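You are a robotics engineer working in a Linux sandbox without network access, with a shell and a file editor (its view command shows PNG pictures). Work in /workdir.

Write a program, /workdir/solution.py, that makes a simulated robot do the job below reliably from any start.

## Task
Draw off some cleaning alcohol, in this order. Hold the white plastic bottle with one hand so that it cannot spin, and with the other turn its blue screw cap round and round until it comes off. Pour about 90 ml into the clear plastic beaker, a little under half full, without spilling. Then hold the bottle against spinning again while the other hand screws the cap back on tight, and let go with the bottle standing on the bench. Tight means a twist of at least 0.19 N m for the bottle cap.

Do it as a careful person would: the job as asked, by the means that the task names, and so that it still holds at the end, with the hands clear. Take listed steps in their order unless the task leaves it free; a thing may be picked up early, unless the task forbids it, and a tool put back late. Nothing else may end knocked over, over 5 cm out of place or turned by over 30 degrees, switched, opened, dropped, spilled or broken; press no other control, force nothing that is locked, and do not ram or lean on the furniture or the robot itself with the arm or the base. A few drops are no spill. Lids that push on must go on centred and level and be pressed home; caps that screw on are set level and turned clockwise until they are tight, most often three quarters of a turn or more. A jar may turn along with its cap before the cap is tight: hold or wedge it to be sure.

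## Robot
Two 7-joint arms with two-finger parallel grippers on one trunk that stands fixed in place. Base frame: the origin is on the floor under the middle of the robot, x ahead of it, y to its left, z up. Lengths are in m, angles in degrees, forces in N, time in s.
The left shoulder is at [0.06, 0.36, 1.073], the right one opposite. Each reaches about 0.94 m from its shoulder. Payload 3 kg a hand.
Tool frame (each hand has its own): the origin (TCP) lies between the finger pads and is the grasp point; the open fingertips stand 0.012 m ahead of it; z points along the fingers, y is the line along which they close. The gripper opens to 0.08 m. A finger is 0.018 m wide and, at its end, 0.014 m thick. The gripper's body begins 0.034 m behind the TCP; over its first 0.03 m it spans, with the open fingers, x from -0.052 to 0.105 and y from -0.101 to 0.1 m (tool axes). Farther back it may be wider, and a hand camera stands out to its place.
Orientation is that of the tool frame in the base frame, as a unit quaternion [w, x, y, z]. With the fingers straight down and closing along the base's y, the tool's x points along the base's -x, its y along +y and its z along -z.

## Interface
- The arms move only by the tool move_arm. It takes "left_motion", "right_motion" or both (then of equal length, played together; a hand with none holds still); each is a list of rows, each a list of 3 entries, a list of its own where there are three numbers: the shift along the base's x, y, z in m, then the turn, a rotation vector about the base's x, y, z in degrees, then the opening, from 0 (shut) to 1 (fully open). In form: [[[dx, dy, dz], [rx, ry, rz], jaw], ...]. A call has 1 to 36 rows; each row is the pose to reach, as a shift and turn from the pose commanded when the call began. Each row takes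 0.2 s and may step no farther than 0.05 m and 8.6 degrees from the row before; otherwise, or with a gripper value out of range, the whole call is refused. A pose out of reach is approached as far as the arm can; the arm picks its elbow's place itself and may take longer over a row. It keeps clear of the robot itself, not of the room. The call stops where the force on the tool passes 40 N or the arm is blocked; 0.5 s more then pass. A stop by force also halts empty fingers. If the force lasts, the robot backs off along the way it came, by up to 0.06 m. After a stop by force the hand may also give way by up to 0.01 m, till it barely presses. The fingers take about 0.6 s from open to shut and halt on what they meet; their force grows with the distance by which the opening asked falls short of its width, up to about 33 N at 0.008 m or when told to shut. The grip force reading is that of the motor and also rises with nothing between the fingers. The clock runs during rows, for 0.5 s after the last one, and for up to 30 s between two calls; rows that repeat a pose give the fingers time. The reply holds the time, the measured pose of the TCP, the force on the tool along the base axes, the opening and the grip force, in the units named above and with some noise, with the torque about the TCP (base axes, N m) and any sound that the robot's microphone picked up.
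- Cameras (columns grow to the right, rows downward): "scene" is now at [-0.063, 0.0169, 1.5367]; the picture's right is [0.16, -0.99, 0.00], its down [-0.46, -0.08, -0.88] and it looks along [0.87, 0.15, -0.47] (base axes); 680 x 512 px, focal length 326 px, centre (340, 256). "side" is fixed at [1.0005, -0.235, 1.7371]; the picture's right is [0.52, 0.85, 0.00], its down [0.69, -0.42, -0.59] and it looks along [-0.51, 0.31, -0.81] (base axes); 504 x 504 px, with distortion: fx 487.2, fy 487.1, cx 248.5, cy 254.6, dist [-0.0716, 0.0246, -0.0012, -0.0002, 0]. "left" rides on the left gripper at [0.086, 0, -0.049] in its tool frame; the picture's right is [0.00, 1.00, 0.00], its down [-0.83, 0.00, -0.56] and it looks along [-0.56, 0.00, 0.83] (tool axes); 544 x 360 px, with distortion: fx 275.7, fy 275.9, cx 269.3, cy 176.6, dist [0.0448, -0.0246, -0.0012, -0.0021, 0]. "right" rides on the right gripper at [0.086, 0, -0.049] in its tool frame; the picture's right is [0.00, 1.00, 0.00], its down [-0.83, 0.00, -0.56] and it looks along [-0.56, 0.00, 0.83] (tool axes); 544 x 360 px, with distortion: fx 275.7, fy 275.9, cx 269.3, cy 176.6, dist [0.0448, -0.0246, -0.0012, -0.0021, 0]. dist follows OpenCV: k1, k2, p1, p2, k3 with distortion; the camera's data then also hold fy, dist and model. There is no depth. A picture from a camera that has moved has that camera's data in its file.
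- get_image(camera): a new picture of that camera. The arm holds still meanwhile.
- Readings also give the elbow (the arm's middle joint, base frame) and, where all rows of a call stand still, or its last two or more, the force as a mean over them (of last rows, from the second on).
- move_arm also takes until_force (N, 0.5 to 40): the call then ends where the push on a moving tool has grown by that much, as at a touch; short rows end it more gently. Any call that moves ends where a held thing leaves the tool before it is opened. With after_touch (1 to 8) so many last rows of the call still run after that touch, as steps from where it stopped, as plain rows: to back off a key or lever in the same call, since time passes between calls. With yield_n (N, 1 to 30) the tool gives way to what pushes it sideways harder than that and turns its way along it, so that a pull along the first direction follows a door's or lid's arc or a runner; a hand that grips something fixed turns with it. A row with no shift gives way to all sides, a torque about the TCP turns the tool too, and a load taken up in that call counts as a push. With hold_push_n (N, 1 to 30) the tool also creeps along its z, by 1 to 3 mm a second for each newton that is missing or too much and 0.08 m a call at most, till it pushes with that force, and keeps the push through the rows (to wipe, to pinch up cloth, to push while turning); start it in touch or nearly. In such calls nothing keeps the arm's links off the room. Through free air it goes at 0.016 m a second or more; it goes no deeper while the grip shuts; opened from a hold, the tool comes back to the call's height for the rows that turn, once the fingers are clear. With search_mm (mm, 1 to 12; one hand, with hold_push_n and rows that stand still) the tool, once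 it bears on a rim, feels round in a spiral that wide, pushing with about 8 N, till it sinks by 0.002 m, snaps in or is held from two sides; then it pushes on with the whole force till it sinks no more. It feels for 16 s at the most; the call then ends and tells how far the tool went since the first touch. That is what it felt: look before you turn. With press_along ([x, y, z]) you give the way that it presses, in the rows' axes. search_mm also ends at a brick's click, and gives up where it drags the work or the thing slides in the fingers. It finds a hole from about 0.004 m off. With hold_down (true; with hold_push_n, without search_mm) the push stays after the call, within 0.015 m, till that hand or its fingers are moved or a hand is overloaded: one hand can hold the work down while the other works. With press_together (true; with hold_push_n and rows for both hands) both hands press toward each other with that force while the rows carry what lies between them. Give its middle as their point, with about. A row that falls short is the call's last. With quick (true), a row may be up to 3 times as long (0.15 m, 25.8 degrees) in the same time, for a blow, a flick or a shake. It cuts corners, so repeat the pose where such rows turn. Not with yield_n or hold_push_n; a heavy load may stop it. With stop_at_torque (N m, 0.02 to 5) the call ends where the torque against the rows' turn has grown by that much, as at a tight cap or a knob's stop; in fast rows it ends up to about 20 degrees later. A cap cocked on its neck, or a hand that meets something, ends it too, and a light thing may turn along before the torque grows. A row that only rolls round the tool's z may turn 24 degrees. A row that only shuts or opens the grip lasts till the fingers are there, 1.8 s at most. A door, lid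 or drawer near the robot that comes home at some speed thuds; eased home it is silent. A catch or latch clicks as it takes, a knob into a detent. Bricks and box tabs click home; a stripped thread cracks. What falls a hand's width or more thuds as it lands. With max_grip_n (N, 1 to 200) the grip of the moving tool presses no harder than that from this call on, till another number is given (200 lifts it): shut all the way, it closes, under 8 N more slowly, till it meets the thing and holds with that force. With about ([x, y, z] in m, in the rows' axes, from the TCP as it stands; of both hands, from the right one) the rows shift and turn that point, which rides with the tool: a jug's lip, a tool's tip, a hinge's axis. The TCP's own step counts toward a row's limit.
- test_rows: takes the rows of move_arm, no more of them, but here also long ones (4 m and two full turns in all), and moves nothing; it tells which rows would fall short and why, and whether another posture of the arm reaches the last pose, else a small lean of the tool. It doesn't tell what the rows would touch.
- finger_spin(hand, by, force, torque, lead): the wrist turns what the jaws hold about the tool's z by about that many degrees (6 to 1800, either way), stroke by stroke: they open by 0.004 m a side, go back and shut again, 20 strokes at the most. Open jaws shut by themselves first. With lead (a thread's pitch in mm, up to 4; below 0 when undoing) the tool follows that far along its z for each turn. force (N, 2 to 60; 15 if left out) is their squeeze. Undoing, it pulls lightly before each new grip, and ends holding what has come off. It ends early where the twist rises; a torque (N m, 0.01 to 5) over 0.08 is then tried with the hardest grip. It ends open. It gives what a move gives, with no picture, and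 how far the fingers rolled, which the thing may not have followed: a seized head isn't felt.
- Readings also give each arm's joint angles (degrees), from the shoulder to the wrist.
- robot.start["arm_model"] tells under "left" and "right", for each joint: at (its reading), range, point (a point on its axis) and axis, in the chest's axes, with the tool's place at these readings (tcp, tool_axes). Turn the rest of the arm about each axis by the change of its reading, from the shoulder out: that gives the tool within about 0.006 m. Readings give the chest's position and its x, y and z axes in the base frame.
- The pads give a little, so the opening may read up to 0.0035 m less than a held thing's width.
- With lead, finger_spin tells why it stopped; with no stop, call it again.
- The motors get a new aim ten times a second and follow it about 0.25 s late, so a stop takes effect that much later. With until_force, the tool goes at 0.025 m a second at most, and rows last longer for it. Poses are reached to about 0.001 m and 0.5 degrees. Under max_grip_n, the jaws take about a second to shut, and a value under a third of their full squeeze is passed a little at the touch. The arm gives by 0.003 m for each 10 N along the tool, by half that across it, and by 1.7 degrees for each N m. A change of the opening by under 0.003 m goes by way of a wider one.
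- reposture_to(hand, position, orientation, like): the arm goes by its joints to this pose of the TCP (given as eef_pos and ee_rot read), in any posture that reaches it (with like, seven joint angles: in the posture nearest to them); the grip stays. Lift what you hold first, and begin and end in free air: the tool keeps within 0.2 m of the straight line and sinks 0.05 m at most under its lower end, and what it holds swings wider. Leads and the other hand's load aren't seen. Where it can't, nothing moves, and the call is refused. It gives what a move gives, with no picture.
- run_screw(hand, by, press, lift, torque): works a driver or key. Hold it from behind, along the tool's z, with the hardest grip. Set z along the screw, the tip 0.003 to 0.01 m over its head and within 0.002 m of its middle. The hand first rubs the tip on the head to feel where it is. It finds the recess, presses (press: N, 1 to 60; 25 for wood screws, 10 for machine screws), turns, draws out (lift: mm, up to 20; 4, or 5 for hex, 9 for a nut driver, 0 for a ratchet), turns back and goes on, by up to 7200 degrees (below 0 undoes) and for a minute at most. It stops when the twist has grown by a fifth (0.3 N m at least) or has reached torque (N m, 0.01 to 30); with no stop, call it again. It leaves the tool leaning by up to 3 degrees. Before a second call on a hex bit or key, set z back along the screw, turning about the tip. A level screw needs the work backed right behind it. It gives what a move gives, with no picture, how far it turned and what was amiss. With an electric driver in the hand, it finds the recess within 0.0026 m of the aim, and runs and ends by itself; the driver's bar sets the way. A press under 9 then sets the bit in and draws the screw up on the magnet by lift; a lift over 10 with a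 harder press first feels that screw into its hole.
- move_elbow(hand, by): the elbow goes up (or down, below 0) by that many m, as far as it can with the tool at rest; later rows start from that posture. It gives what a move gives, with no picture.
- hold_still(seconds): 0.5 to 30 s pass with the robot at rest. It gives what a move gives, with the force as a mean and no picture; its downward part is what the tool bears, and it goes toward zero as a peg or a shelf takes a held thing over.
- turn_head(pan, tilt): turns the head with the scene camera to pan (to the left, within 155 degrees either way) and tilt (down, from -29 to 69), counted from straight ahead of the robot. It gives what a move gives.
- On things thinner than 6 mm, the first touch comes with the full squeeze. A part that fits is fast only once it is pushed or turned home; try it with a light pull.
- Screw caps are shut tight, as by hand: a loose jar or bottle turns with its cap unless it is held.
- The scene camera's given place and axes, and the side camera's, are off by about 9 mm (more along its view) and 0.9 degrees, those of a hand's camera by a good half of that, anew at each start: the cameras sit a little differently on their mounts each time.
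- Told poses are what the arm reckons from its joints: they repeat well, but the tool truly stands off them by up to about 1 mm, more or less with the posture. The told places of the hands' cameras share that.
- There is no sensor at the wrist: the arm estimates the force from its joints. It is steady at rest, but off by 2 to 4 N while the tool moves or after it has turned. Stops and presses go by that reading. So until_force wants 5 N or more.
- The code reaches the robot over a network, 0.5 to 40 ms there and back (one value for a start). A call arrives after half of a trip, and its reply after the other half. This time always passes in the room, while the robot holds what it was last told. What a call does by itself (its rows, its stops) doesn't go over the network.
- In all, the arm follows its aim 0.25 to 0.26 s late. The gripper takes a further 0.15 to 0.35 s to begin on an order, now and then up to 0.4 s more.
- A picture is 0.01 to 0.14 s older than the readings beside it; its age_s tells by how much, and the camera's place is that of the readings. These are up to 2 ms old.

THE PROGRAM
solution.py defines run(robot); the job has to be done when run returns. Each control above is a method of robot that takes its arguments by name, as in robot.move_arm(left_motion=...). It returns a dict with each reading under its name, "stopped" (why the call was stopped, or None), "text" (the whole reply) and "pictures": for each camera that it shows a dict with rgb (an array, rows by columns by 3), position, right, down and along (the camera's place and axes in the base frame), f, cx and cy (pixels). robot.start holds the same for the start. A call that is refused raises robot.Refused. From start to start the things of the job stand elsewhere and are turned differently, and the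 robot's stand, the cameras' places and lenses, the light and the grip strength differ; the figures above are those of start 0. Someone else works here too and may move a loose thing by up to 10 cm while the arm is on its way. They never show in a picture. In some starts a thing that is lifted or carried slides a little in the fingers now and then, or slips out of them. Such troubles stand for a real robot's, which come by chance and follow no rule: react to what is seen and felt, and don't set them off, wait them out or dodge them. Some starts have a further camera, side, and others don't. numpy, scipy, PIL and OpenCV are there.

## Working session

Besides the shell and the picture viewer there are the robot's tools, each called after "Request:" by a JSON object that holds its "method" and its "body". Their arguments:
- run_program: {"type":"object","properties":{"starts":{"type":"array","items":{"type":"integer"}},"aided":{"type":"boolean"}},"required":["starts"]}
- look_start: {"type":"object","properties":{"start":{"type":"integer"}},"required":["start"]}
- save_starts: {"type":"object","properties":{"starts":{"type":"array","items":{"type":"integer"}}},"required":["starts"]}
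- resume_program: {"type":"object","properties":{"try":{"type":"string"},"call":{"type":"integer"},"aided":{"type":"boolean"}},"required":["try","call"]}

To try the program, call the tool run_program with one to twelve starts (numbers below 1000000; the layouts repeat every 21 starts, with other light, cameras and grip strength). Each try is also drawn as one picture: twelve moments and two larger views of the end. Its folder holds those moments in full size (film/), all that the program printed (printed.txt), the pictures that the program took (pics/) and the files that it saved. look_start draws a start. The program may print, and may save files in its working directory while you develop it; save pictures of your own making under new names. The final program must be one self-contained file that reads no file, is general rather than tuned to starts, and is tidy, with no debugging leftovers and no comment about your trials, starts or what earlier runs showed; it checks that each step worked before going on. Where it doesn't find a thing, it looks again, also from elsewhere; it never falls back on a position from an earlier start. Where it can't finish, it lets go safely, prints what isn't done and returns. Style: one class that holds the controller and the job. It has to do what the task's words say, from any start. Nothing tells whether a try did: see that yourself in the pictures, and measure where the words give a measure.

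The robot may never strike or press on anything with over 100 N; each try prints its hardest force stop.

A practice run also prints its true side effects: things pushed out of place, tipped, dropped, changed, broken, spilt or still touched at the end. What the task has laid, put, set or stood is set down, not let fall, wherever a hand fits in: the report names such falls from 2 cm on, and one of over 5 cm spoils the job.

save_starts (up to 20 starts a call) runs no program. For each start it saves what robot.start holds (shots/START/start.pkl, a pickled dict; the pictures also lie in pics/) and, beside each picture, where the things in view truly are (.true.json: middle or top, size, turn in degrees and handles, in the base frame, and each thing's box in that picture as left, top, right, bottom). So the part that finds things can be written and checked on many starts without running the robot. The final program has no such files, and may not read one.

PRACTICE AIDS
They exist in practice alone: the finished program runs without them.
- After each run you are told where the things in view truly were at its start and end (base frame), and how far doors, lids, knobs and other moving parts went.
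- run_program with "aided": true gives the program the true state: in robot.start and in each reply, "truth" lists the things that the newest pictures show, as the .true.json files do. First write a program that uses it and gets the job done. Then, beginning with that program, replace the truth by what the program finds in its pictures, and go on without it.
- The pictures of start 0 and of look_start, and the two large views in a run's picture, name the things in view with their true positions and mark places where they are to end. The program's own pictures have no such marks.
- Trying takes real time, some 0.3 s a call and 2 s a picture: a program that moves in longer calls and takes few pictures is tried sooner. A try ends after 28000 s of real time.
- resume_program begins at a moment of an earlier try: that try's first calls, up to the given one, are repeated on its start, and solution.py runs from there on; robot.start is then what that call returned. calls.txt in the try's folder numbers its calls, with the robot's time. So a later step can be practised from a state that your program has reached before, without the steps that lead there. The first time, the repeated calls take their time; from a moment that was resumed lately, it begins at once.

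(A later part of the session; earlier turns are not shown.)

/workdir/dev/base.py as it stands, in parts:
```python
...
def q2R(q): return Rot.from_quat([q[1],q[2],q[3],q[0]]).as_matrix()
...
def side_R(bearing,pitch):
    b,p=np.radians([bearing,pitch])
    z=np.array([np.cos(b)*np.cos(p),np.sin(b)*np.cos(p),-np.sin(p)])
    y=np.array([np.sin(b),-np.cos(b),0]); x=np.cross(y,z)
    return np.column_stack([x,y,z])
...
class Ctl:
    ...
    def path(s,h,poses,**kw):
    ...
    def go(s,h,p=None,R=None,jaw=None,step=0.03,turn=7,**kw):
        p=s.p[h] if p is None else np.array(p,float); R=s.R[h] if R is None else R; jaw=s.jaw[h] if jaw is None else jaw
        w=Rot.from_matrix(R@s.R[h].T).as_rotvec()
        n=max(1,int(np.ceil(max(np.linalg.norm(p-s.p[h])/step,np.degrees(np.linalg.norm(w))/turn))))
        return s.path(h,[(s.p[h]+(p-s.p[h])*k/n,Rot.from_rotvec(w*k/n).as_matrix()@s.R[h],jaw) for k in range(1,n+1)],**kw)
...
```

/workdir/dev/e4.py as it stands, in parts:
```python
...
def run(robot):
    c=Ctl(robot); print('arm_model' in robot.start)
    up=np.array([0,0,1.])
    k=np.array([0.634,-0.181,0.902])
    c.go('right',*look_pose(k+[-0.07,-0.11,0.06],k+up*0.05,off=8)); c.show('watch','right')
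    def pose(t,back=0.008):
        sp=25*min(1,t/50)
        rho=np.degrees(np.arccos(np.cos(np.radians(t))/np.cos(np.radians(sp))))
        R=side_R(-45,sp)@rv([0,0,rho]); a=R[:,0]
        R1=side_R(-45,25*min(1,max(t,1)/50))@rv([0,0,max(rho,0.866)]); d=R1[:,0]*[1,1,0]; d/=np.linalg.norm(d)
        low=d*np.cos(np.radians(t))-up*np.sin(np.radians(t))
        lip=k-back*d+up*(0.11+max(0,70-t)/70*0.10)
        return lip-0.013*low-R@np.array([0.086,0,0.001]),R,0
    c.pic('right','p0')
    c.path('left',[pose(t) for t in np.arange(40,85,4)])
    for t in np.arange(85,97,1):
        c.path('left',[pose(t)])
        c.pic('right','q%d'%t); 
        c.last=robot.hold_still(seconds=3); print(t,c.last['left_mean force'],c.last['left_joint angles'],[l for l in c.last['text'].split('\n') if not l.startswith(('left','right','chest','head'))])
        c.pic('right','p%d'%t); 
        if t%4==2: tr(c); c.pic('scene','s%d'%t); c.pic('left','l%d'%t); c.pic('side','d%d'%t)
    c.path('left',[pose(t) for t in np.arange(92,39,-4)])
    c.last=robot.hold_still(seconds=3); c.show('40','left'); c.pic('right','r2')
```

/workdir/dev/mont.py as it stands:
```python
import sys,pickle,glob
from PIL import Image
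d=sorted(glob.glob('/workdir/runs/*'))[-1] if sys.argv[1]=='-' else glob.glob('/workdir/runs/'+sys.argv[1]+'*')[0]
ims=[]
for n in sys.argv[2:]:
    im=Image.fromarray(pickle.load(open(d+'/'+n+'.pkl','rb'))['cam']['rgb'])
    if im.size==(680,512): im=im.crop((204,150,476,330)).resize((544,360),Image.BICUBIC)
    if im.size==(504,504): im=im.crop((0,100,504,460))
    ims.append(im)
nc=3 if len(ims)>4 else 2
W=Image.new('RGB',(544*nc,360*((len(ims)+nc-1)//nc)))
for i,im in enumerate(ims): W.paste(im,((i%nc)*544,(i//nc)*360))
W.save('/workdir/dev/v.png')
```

View /workdir/dev/v.png

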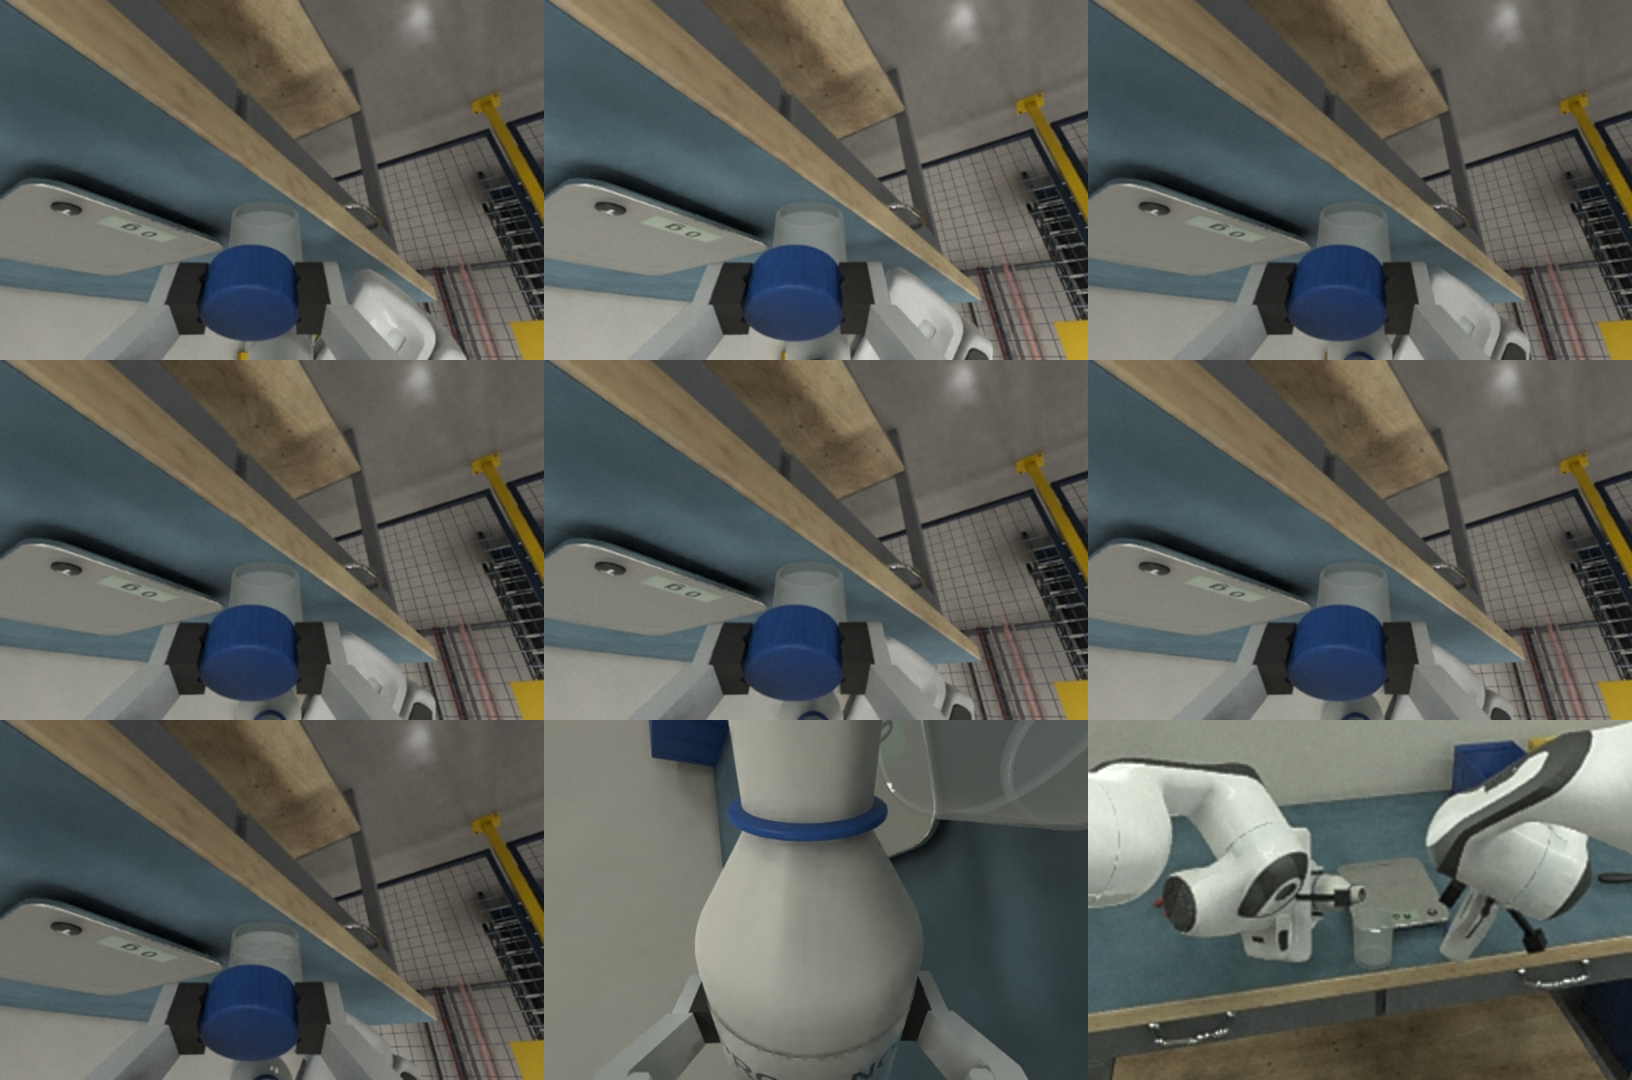

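```bash
cd /workdir; tail -2 runs/006*/calls.txt; sed -i 's/k+\[-0.07,-0.11,0.06\],k+up\*0.05,off=8/k+[-0.10,-0.15,0.07],k+up*0.05,off=-2/' dev/e4.py; cat dev/base.py dev/e4.py > solution.py
```

```text
118 174.4 s hold_still
119 174.4 s get_image
```

Request:
{"method": "resume_program", "body": {"try": "runs/006_start12", "call": 119, "aided": true}}

```text
start 12: the program ran to its end; ended at 237 s after 63 calls; force stops 0; side effects: ipa bottle tipped; ipa bottle is still touched; ipa bottle/cap is still touched; picture: runs/008_start12/film.png
truly, at the start (base frame, m): isopropanol bottle middle [0.657, 0.022, 0.976], turned -172.0 degrees; plastic beaker middle [0.634, -0.181, 0.942], turned -112.0 degrees; bottle cap middle [0.657, 0.022, 1.045], turned -172.0 degrees; parts scale tare button middle [0.712, -0.305, 0.921], slid to -0.0 (shut 0.0, open 0.002); parts scale middle [0.798, -0.25, 0.911], turned -90.0 degrees; brass spacer middle [0.821, -0.45, 0.906], turned 15.0 degrees
truly, at the end (base frame, m): isopropanol bottle middle [0.656, -0.119, 1.006], turned -164.0 degrees; plastic beaker middle [0.634, -0.181, 0.942], turned -113.0 degrees; bottle cap middle [0.587, -0.251, 1.006], turned -25.0 degrees; parts scale tare button middle [0.712, -0.305, 0.921], slid to -0.0 (shut 0.0, open 0.002); parts scale middle [0.798, -0.25, 0.911], turned -90.0 degrees; pliers middle [0.878, 0.095, 0.91], turned -60.0 degrees; brass spacer middle [0.821, -0.45, 0.906], turned 15.0 degrees; left rework bench drawer middle [0.796, 0.129, 0.778], slid to 0.0 (shut 0.0, open 0.415); right rework bench drawer middle [0.796, -0.529, 0.778], slid to 0.0 (shut 0.0, open 0.415)
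truly, parts that move: parts scale tare button slides from 0 (shut) to 2 (open) mm: -0 at the start, -0 to -0 on the way, -0 at the end; left rework bench drawer slides from 0 (shut) to 415 (open) mm: 0 at the start, 0 to 0 on the way, 0 at the end; right rework bench drawer slides from 0 (shut) to 415 (open) mm: 0 at the start, 0 to 0 on the way, 0 at the end
True
watch t 175.5 stop None [0.5851, -0.2537, 1.0084] F [2.7, -1.6, -6.9] T [0.86, -0.07, -0.08] w 0.0306 41.4 q [3.8, -3.3, 1.5, 139.9, 83.7, 37.8, -119.6] {}
85 [-0.91, -0.78, -2.64] [37.0, 35.9, 3.5, 83.2, 134.9, 5.2, -43.6] ['clock: 182.7']
86 [-0.48, -0.48, -1.95] [37.0, 35.9, 3.4, 83.2, 134.4, 5.5, -43.9] ['clock: 187.0']
     {'name': 'isopropanol bottle', 'centre': [0.691, -0.121, 1.019], 'yaw': 142.0, 'tilt': 86}
     {'name': 'plastic beaker', 'centre': [0.634, -0.181, 0.942], 'yaw': -113.0, 'tilt': 0}
87 [-1.54, -0.89, -2.63] [37.1, 35.8, 3.5, 83.1, 133.5, 5.3, -44.1] ['clock: 191.4']
88 [-0.85, -1.12, -2.82] [37.2, 35.9, 3.5, 82.9, 132.5, 4.9, -44.3] ['clock: 195.7']
89 [-0.8, -0.72, -1.34] [37.2, 36.0, 3.7, 82.6, 131.3, 4.6, -44.3] ['clock: 200.0']
90 [-0.99, -0.29, -1.96] [37.3, 35.9, 3.7, 82.6, 130.8, 4.8, -44.5] ['clock: 204.2']
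     {'name': 'isopropanol bottle', 'centre': [0.692, -0.123, 1.025], 'yaw': 135.0, 'tilt': 89}
     {'name': 'plastic beaker', 'centre': [0.634, -0.181, 0.942], 'yaw': -113.0, 'tilt': 0}
91 [-0.65, -0.89, -3.45] [37.4, 36.0, 3.8, 82.4, 129.7, 4.4, -44.7] ['clock: 208.6']
92 [-0.05, -0.79, -1.08] [37.9, 36.0, 3.1, 82.2, 129.8, 4.5, -45.8] ['clock: 212.9']
93 [-0.63, -0.26, -2.21] [38.0, 35.9, 3.0, 82.2, 129.4, 4.6, -46.2] ['clock: 217.2']
94 [-0.1, -0.88, -2.48] [38.0, 36.0, 3.1, 82.0, 128.4, 4.5, -46.3] ['clock: 221.5']
     {'name': 'isopropanol bottle', 'centre': [0.693, -0.126, 1.03], 'yaw': 129.0, 'tilt': 94}
     {'name': 'plastic beaker', 'centre': [0.634, -0.181, 0.942], 'yaw': -113.0, 'tilt': 0}
95 [-0.11, -0.46, -1.92] [38.1, 36.0, 3.2, 82.0, 127.4, 4.3, -46.4] ['clock: 225.9']
96 [-0.4, 0.0, -1.78] [38.3, 36.0, 3.1, 81.9, 126.8, 4.2, -46.8] ['clock: 230.2']
40 t 237.0 stop None [0.6575, -0.1112, 0.9979] F [-1.6, 0.5, 0.0] T [0.03, -0.09, -0.13] w 0.0555 41.4 q [30.9, 31.2, 8.9, 94.1, 162.1, 15.3, -24.9] {'left_mean force': [-1.61, 0.33, -0.37], 'right_mean force': [4.07, -2.32, -4.81]}
```

```bash
cd /workdir; python3 dev/mont.py - p0 q86 p86 p88 q90 p90 p94 l90 d90
```

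```text
(no output)
```

View /workdir/dev/v.png

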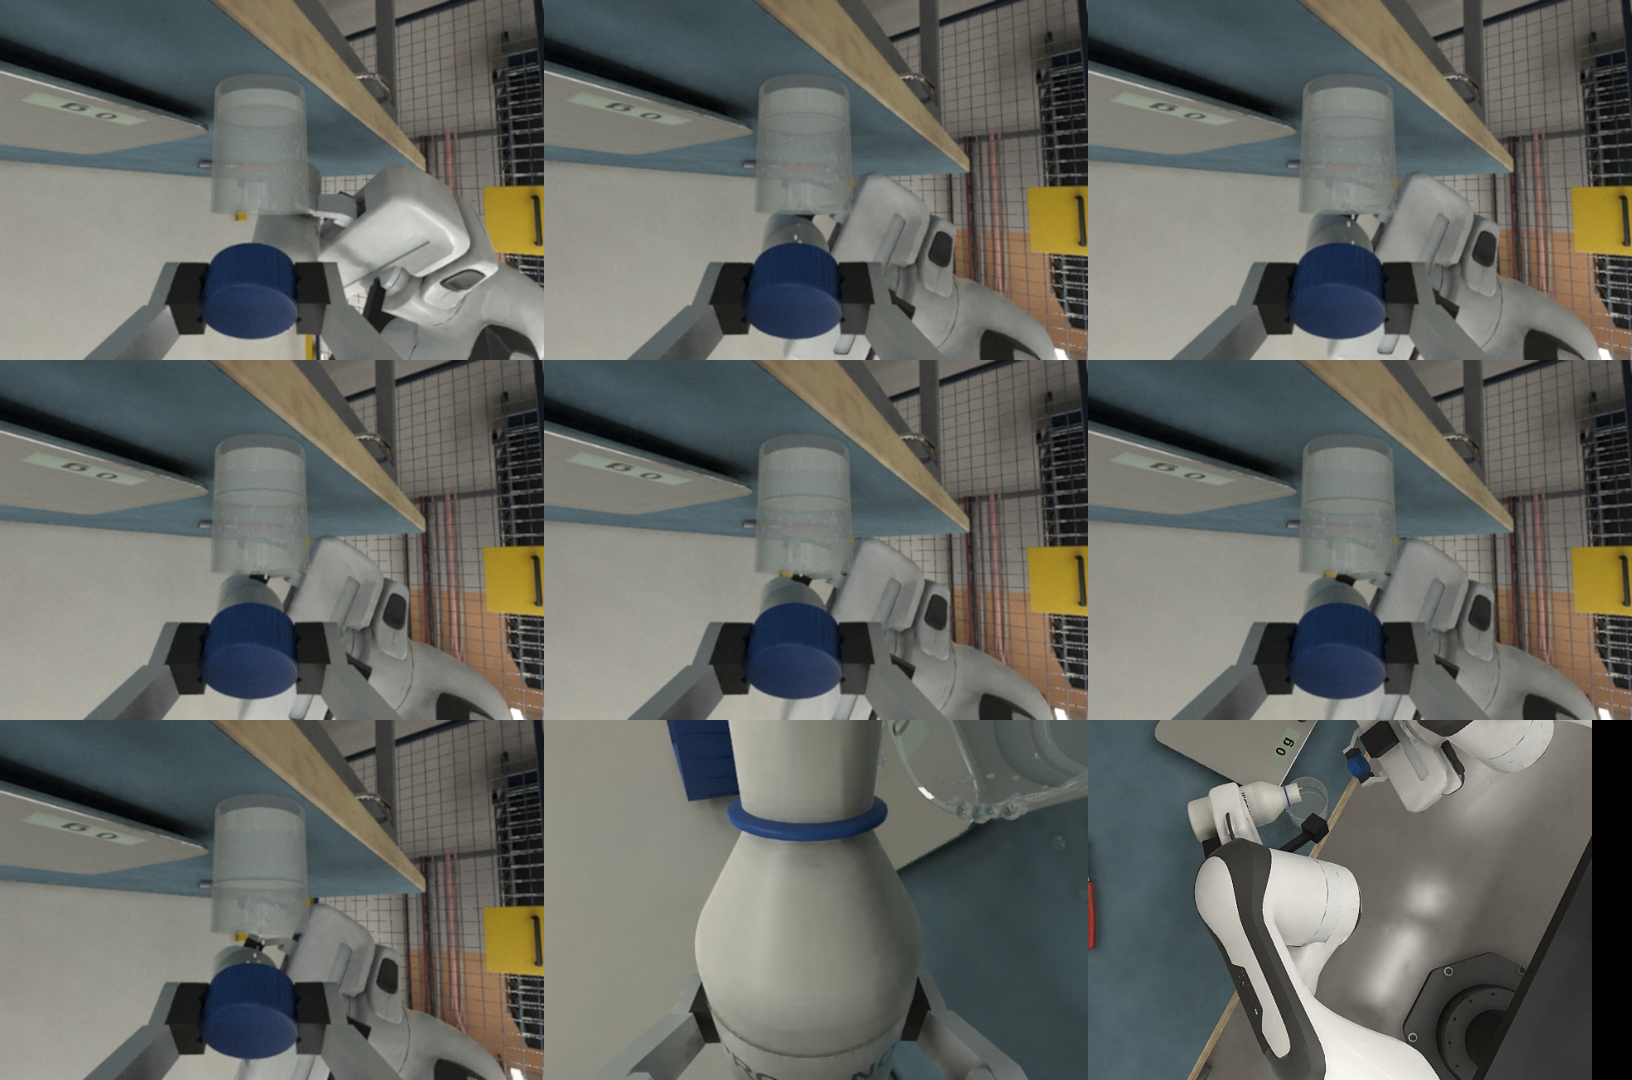

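```bash
cd /workdir; python3 - <<'E'
import sys; sys.path.insert(0,'dev')
from base import *
d='runs/008_start12/'
ims=[]
for n in ['p0','p86','p88','p90','p92','p94','p96','r2']:
    c=pickle.load(open(d+n+'.pkl','rb'))['cam']
    im=c['rgb'][60:250,200:325][::-1,::-1].astype(float)
    im=np.clip((im-50)*2.3,0,255).astype(np.uint8)
    ims.append(cv2.resize(im,None,fx=3,fy=3,interpolation=cv2.INTER_CUBIC))
A=np.vstack([np.hstack(ims[:4]),np.hstack(ims[4:])])
B=[]
for n in ['l86','l90','l94']:
    c=pickle.load(open(d+n+'.pkl','rb'))['cam']
    B.append(cv2.resize(c['rgb'][0:160,294:544],None,fx=2,fy=2,interpolation=cv2.INTER_CUBIC))
Image.fromarray(np.vstack([A,np.hstack(B)])).save('dev/v.png')
E
```

```text
(no output)
```

View /workdir/dev/v.png

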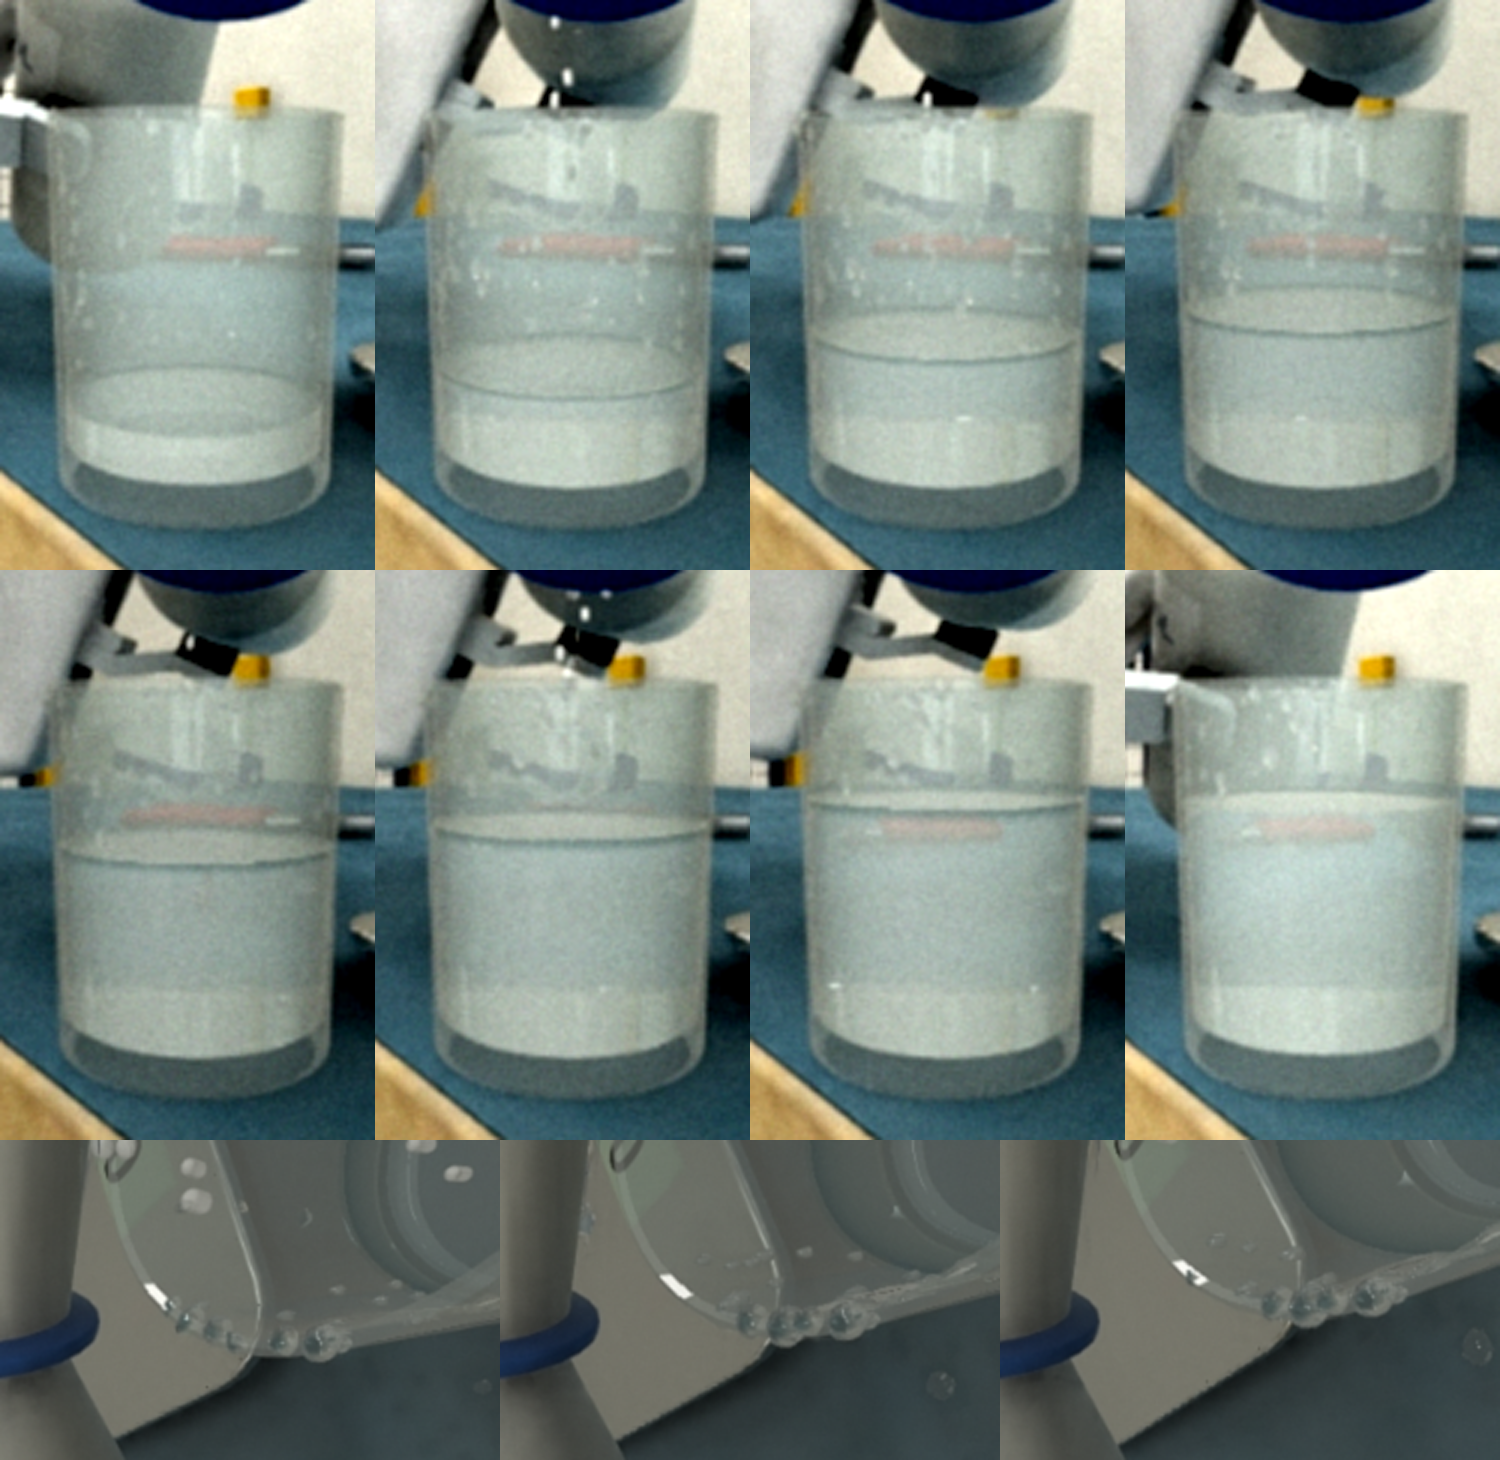

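```bash
cd /workdir; cat > dev/e5.py <<'E'
def T(c): return {t['name']:t for t in c.last.get('truth',[])}
def log(c,tag,h='left'):
    t=T(c); o=c.last; b=t.get('isopropanol bottle'); k=t.get('plastic beaker')
    rel=None if b is None else np.round(q2R(o[h+'_ee_rot']).T@(np.array(b['centre'])-o[h+'_eef_pos'])*1000).tolist()
    print(tag,o['clock'],o['stopped'],'B',b and (b['centre'],b['tilt']),rel,'K',k and k['centre'],'w',o[h+'_gripper_width'],o[h+'_grip_force'],[l for l in o['text'].split('\n') if not l.startswith(('left','right','chest','head','clock'))])
def run(robot):
    c=Ctl(robot); up=np.array([0,0,1.]); log(c,'start')
    R=side_R(-65,0); z=R[:,2]
    c.go('right',[0.45,-0.3,1.25]); log(c,'right')
    def g():
        b=np.array(T(c)['isopropanol bottle']['centre']); b[2]=0.902+0.065; return b
    c.go('left',g()-0.12*z+up*0.15,R); log(c,'pre')
    c.go('left',g()-0.10*z+up*0.04,R); log(c,'pre')
    c.go('left',g()-0.06*z,R); log(c,'pre')
    c.go('left',g(),R,step=0.01); log(c,'at')
    c.go('left',jaw=0); log(c,'shut'); p=c.p['left']
    c.go('left',p+up*0.03,step=0.01); log(c,'lift')
    for i in range(3):
        c.go('left',p+[0,0.1,0.03],step=0.015); log(c,'a')
        c.go('left',p+[0,0,0.03],step=0.015); log(c,'b')
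    for i in range(3):
        c.go('left',p+[0,0,0.12],step=0.015); log(c,'c')
        c.go('left',p+[0,0.1,0.12],step=0.015); log(c,'d')
    c.go('left',p+[0,0.1,0.0],step=0.015); log(c,'down')
    c.go('left',jaw=1); c.go('left',c.p['left']-0.08*z); log(c,'end')
E
cat dev/base.py dev/e5.py > solution.py
```

```text
(no output)
```

Request:
{"method": "run_program", "body": {"starts": [0,1,12,21,22,33,42,43,54,63,64,75], "aided": true}}

```text
start 0: the program ran to its end; ended at 42 s after 22 calls; force stops 0; side effects: none; picture: runs/009_start0/film.png
truly, at the start (base frame, m): isopropanol bottle middle [0.61, 0.19, 0.976], turned 91.0 degrees; plastic beaker middle [0.827, -0.106, 0.942], turned -100.0 degrees; bottle cap middle [0.61, 0.19, 1.045], turned 91.0 degrees; parts scale tare button middle [0.662, -0.305, 0.921], slid to -0.0 (shut 0.0, open 0.002)
truly, at the end (base frame, m): isopropanol bottle middle [0.618, 0.295, 0.976], turned 92.0 degrees; plastic beaker middle [0.827, -0.106, 0.942], turned -100.0 degrees; bottle cap middle [0.618, 0.295, 1.045], turned 92.0 degrees; safety goggles middle [0.948, 0.35, 0.939], turned -70.0 degrees; left rework bench drawer middle [0.746, 0.129, 0.778], slid to 0.0 (shut 0.0, open 0.415); parts scale tare button middle [0.662, -0.305, 0.921], slid to -0.0 (shut 0.0, open 0.002); pliers middle [0.873, 0.095, 0.91], turned -60.0 degrees
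truly, parts that move: parts scale tare button slides from 0 (shut) to 2 (open) mm: -0 at the start, -0 to -0 on the way, -0 at the end; left rework bench drawer slides from 0 (shut) to 415 (open) mm: 0 at the start, 0 to 0 on the way, 0 at the end
start 0.0 None B ([0.61, 0.19, 0.976], 0) [-118.0, -92.0, 312.0] K [0.827, -0.106, 0.942] w 0.08 0.1 []
right 2.0 None B ([0.61, 0.19, 0.976], 0) [-118.0, -92.0, 312.0] K [0.827, -0.106, 0.942] w 0.08 0.0 []
pre 6.5 None B ([0.61, 0.19, 0.976], 0) [-142.0, -1.0, 120.0] K [0.827, -0.106, 0.942] w 0.08 0.2 []
pre 7.8 None B ([0.61, 0.19, 0.976], 0) [-32.0, -0.0, 100.0] K [0.827, -0.106, 0.942] w 0.08 0.1 []
pre 8.8 None B ([0.61, 0.19, 0.976], 0) [9.0, 0.0, 60.0] K [0.827, -0.106, 0.942] w 0.08 0.0 []
at 10.7 None B ([0.61, 0.19, 0.976], 0) [10.0, 0.0, -0.0] K [0.827, -0.106, 0.942] w 0.08 0.0 []
shut 12.3 None B ([0.61, 0.19, 0.976], 0) [9.0, 0.0, 0.0] K [0.827, -0.106, 0.942] w 0.0568 32.5 []
lift 13.6 None B ([0.61, 0.19, 1.005], 0) [8.0, 0.0, 1.0] K [0.827, -0.106, 0.942] w 0.0568 32.7 []
a 15.6 None B ([0.611, 0.29, 1.006], 0) [8.0, -0.0, 0.0] K [0.827, -0.106, 0.942] w 0.0568 32.9 []
b 17.5 None B ([0.61, 0.19, 1.005], 0) [8.0, -0.0, 0.0] K [0.827, -0.106, 0.942] w 0.0568 32.7 []
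a 19.4 None B ([0.61, 0.29, 1.006], 0) [9.0, 0.0, 0.0] K [0.827, -0.106, 0.942] w 0.0568 32.7 []
b 21.3 None B ([0.61, 0.19, 1.006], 0) [9.0, 0.0, -0.0] K [0.827, -0.106, 0.942] w 0.0568 33.1 []
a 23.2 None B ([0.611, 0.29, 1.006], 0) [8.0, -1.0, 1.0] K [0.827, -0.106, 0.942] w 0.0557 32.7 []
b 25.1 None B ([0.611, 0.188, 1.006], 0) [8.0, 0.0, 2.0] K [0.827, -0.106, 0.942] w 0.0557 33.4 []
c 27.1 None B ([0.611, 0.188, 1.095], 0) [8.0, 0.0, 3.0] K [0.827, -0.106, 0.942] w 0.0557 32.6 []
d 29.0 None B ([0.611, 0.289, 1.095], 0) [8.0, 0.0, 2.0] K [0.827, -0.106, 0.942] w 0.0557 33.2 []
c 30.9 None B ([0.611, 0.188, 1.095], 0) [8.0, 0.0, 2.0] K [0.827, -0.106, 0.942] w 0.0557 33.4 []
d 32.8 None B ([0.611, 0.288, 1.094], 0) [8.0, -0.0, 2.0] K [0.827, -0.106, 0.942] w 0.0557 32.8 []
c 34.8 None B ([0.611, 0.188, 1.095], 0) [8.0, 0.0, 2.0] K [0.827, -0.106, 0.942] w 0.0557 33.3 []
d 36.7 None B ([0.611, 0.288, 1.095], 0) [8.0, 0.0, 3.0] K [0.827, -0.106, 0.942] w 0.0557 32.9 []
down 39.0 None B ([0.611, 0.288, 0.976], 0) [8.0, 0.0, 2.0] K [0.827, -0.106, 0.942] w 0.0557 33.0 []
end 41.7 None B ([0.618, 0.295, 0.976], 0) [8.0, -10.0, 79.0] K [0.827, -0.106, 0.942] w 0.0798 0.1 []

start 1: the program ran to its end; ended at 41 s after 22 calls; force stops 0; side effects: none; picture: runs/009_start1/film.png
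truly, at the start (base frame, m): isopropanol bottle middle [0.637, 0.166, 0.976], turned 14.0 degrees; plastic beaker middle [0.913, -0.151, 0.942], turned 69.0 degrees; bottle cap middle [0.637, 0.166, 1.045], turned 14.0 degrees; parts scale tare button middle [0.662, -0.255, 0.921], slid to -0.0 (shut 0.0, open 0.002)
truly, at the end (base frame, m): isopropanol bottle middle [0.637, 0.266, 0.976], turned 13.0 degrees; plastic beaker middle [0.913, -0.151, 0.942], turned 69.0 degrees; bottle cap middle [0.637, 0.266, 1.045], turned 13.0 degrees; left rework bench drawer middle [0.746, 0.179, 0.778], slid to 0.0 (shut 0.0, open 0.415); safety goggles middle [0.948, 0.4, 0.939], turned -70.0 degrees; parts scale tare button middle [0.662, -0.255, 0.921], slid to -0.0 (shut 0.0, open 0.002)
truly, parts that move: parts scale tare button slides from 0 (shut) to 2 (open) mm: -0 at the start, -0 to -0 on the way, -0 at the end; left rework bench drawer slides from 0 (shut) to 415 (open) mm: 0 at the start, 0 to 0 on the way, 0 at the end
start 0.0 None B ([0.637, 0.166, 0.976], 0) [-77.0, -174.0, 301.0] K [0.913, -0.151, 0.942] w 0.0799 0.1 []
right 1.8 None B ([0.637, 0.166, 0.976], 0) [-77.0, -174.0, 301.0] K [0.913, -0.151, 0.942] w 0.0799 0.2 []
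pre 6.3 None B ([0.637, 0.166, 0.976], 0) [-141.0, -1.0, 120.0] K [0.913, -0.151, 0.942] w 0.0799 0.0 []
pre 7.6 None B ([0.637, 0.166, 0.976], 0) [-31.0, -0.0, 100.0] K [0.913, -0.151, 0.942] w 0.0799 0.0 []
pre 8.5 None B ([0.637, 0.166, 0.976], 0) [8.0, 0.0, 60.0] K [0.913, -0.151, 0.942] w 0.0799 0.0 []
at 10.4 None B ([0.637, 0.166, 0.976], 0) [9.0, 0.0, -0.0] K [0.913, -0.151, 0.942] w 0.0799 0.1 []
shut 12.1 None B ([0.637, 0.166, 0.976], 0) [9.0, 0.0, -0.0] K [0.913, -0.151, 0.942] w 0.0562 33.1 []
lift 13.4 None B ([0.637, 0.167, 1.006], 0) [9.0, -0.0, -1.0] K [0.913, -0.151, 0.942] w 0.0562 32.7 []
a 15.4 None B ([0.636, 0.266, 1.006], 0) [9.0, 1.0, -0.0] K [0.913, -0.151, 0.942] w 0.0562 33.1 []
b 17.3 None B ([0.637, 0.166, 1.006], 0) [9.0, 0.0, 0.0] K [0.913, -0.151, 0.942] w 0.0562 33.1 []
a 19.2 None B ([0.637, 0.266, 1.005], 0) [8.0, 0.0, 0.0] K [0.913, -0.151, 0.942] w 0.0562 32.8 []
b 21.1 None B ([0.637, 0.167, 1.006], 0) [9.0, 0.0, -1.0] K [0.913, -0.151, 0.942] w 0.0562 33.1 []
a 23.0 None B ([0.637, 0.267, 1.005], 0) [9.0, 0.0, -1.0] K [0.913, -0.151, 0.942] w 0.0562 32.9 []
b 24.9 None B ([0.637, 0.166, 1.006], 0) [9.0, 0.0, 0.0] K [0.913, -0.151, 0.942] w 0.0562 33.2 []
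c 26.8 None B ([0.637, 0.166, 1.096], 0) [9.0, -0.0, 0.0] K [0.913, -0.151, 0.942] w 0.0562 32.6 []
d 28.7 None B ([0.637, 0.266, 1.096], 0) [9.0, 0.0, -0.0] K [0.913, -0.151, 0.942] w 0.0562 32.9 []
c 30.6 None B ([0.637, 0.167, 1.096], 0) [9.0, -0.0, -0.0] K [0.913, -0.151, 0.942] w 0.0562 32.7 []
d 32.5 None B ([0.637, 0.267, 1.096], 0) [9.0, -0.0, -0.0] K [0.913, -0.151, 0.942] w 0.0562 32.6 []
c 34.4 None B ([0.637, 0.167, 1.096], 0) [9.0, -0.0, -0.0] K [0.913, -0.151, 0.942] w 0.0562 33.6 []
d 36.3 None B ([0.637, 0.266, 1.096], 0) [9.0, 0.0, 0.0] K [0.913, -0.151, 0.942] w 0.0562 32.5 []
down 38.6 None B ([0.637, 0.267, 0.976], 0) [9.0, 0.0, -1.0] K [0.913, -0.151, 0.942] w 0.0562 32.7 []
end 40.8 None B ([0.637, 0.266, 0.976], 0) [9.0, -1.0, 80.0] K [0.913, -0.151, 0.942] w 0.0799 0.0 []

start 12: the program ran to its end; ended at 41 s after 22 calls; force stops 0; side effects: none; picture: runs/009_start12/film.png
truly, at the start (base frame, m): isopropanol bottle middle [0.657, 0.022, 0.976], turned -172.0 degrees; plastic beaker middle [0.634, -0.181, 0.942], turned -112.0 degrees; bottle cap middle [0.657, 0.022, 1.045], turned -172.0 degrees; parts scale tare button middle [0.712, -0.305, 0.921], slid to -0.0 (shut 0.0, open 0.002); parts scale middle [0.798, -0.25, 0.911], turned -90.0 degrees; brass spacer middle [0.821, -0.45, 0.906], turned 15.0 degrees
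truly, at the end (base frame, m): isopropanol bottle middle [0.651, 0.118, 0.976], turned -174.0 degrees; plastic beaker middle [0.634, -0.181, 0.942], turned -112.0 degrees; bottle cap middle [0.651, 0.118, 1.045], turned -174.0 degrees; left rework bench drawer middle [0.796, 0.129, 0.778], slid to 0.0 (shut 0.0, open 0.415); pliers middle [0.878, 0.095, 0.91], turned -60.0 degrees; safety goggles middle [0.998, 0.35, 0.939], turned -70.0 degrees; parts scale tare button middle [0.712, -0.305, 0.921], slid to -0.0 (shut 0.0, open 0.002)
truly, parts that move: parts scale tare button slides from 0 (shut) to 2 (open) mm: -0 at the start, -0 to -0 on the way, -0 at the end; left rework bench drawer slides from 0 (shut) to 415 (open) mm: 0 at the start, 0 to 0 on the way, 0 at the end
start 0.0 None B ([0.657, 0.022, 0.976], 0) [-188.0, -108.0, 310.0] K [0.634, -0.181, 0.942] w 0.08 0.1 []
right 2.0 None B ([0.657, 0.022, 0.976], 0) [-188.0, -108.0, 310.0] K [0.634, -0.181, 0.942] w 0.08 0.0 []
pre 6.5 None B ([0.657, 0.022, 0.976], 0) [-141.0, -0.0, 121.0] K [0.634, -0.181, 0.942] w 0.08 0.0 []
pre 7.8 None B ([0.657, 0.022, 0.976], 0) [-31.0, 0.0, 100.0] K [0.634, -0.181, 0.942] w 0.08 0.0 []
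pre 8.7 None B ([0.657, 0.022, 0.976], 0) [9.0, 0.0, 60.0] K [0.634, -0.181, 0.942] w 0.08 0.0 []
at 10.5 None B ([0.657, 0.022, 0.976], 0) [9.0, -0.0, 0.0] K [0.634, -0.181, 0.942] w 0.08 0.0 []
shut 12.1 None B ([0.657, 0.022, 0.976], 0) [8.0, 0.0, 0.0] K [0.634, -0.181, 0.942] w 0.0559 43.4 []
lift 13.4 None B ([0.657, 0.022, 1.006], 0) [9.0, 0.0, 0.0] K [0.634, -0.181, 0.942] w 0.0559 42.7 []
a 15.3 None B ([0.657, 0.122, 1.006], 0) [9.0, -0.0, 0.0] K [0.634, -0.181, 0.942] w 0.0559 43.1 []
b 17.2 None B ([0.656, 0.022, 1.005], 0) [8.0, 0.0, -0.0] K [0.634, -0.181, 0.942] w 0.0559 43.1 []
a 19.1 None B ([0.657, 0.123, 1.006], 0) [9.0, -0.0, -0.0] K [0.634, -0.181, 0.942] w 0.0559 43.2 []
b 21.2 None B ([0.657, 0.022, 1.006], 0) [9.0, 0.0, -0.0] K [0.634, -0.181, 0.942] w 0.0559 42.7 []
a 23.1 None B ([0.657, 0.122, 1.006], 0) [8.0, 0.0, -0.0] K [0.634, -0.181, 0.942] w 0.0559 42.9 []
b 25.1 None B ([0.657, 0.022, 1.006], 0) [9.0, -0.0, 1.0] K [0.634, -0.181, 0.942] w 0.0559 43.0 []
c 27.0 None B ([0.657, 0.022, 1.096], 0) [8.0, -0.0, 0.0] K [0.634, -0.181, 0.942] w 0.0559 42.2 []
d 28.9 None B ([0.657, 0.122, 1.096], 0) [9.0, 0.0, -0.0] K [0.634, -0.181, 0.942] w 0.0559 43.0 []
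c 30.8 None B ([0.657, 0.022, 1.096], 0) [9.0, -0.0, -0.0] K [0.634, -0.181, 0.942] w 0.0559 42.6 []
d 32.7 None B ([0.657, 0.122, 1.095], 0) [8.0, -0.0, 0.0] K [0.634, -0.181, 0.942] w 0.0559 42.8 []
c 34.6 None B ([0.657, 0.022, 1.096], 0) [9.0, 0.0, 0.0] K [0.634, -0.181, 0.942] w 0.0559 42.7 []
d 36.5 None B ([0.657, 0.122, 1.095], 0) [9.0, -0.0, 1.0] K [0.634, -0.181, 0.942] w 0.0559 42.5 []
down 38.9 None B ([0.657, 0.122, 0.976], 0) [8.0, -0.0, -0.0] K [0.634, -0.181, 0.942] w 0.0559 42.5 []
end 41.1 None B ([0.651, 0.118, 0.976], 0) [9.0, 7.0, 80.0] K [0.634, -0.181, 0.942] w 0.0798 0.1 []

start 21: the program ran to its end; ended at 42 s after 22 calls; force stops 0; side effects: none; picture: runs/009_start21/film.png
truly, at the start (base frame, m): isopropanol bottle middle [0.61, 0.19, 0.976], turned 91.0 degrees; plastic beaker middle [0.827, -0.106, 0.942], turned -100.0 degrees; bottle cap middle [0.61, 0.19, 1.045], turned 91.0 degrees; parts scale tare button middle [0.662, -0.305, 0.921], slid to -0.0 (shut 0.0, open 0.002); parts scale middle [0.748, -0.25, 0.911], turned -90.0 degrees
truly, at the end (base frame, m): isopropanol bottle middle [0.616, 0.298, 0.976], turned 85.0 degrees; plastic beaker middle [0.827, -0.106, 0.942], turned -100.0 degrees; bottle cap middle [0.616, 0.298, 1.045], turned 85.0 degrees; safety goggles middle [0.948, 0.35, 0.939], turned -70.0 degrees; left rework bench drawer middle [0.746, 0.129, 0.778], slid to 0.0 (shut 0.0, open 0.415); pliers middle [0.873, 0.095, 0.91], turned -60.0 degrees; parts scale tare button middle [0.662, -0.305, 0.921], slid to -0.0 (shut 0.0, open 0.002)
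truly, parts that move: parts scale tare button slides from 0 (shut) to 2 (open) mm: -0 at the start, -0 to -0 on the way, -0 at the end; left rework bench drawer slides from 0 (shut) to 415 (open) mm: 0 at the start, 0 to 0 on the way, 0 at the end
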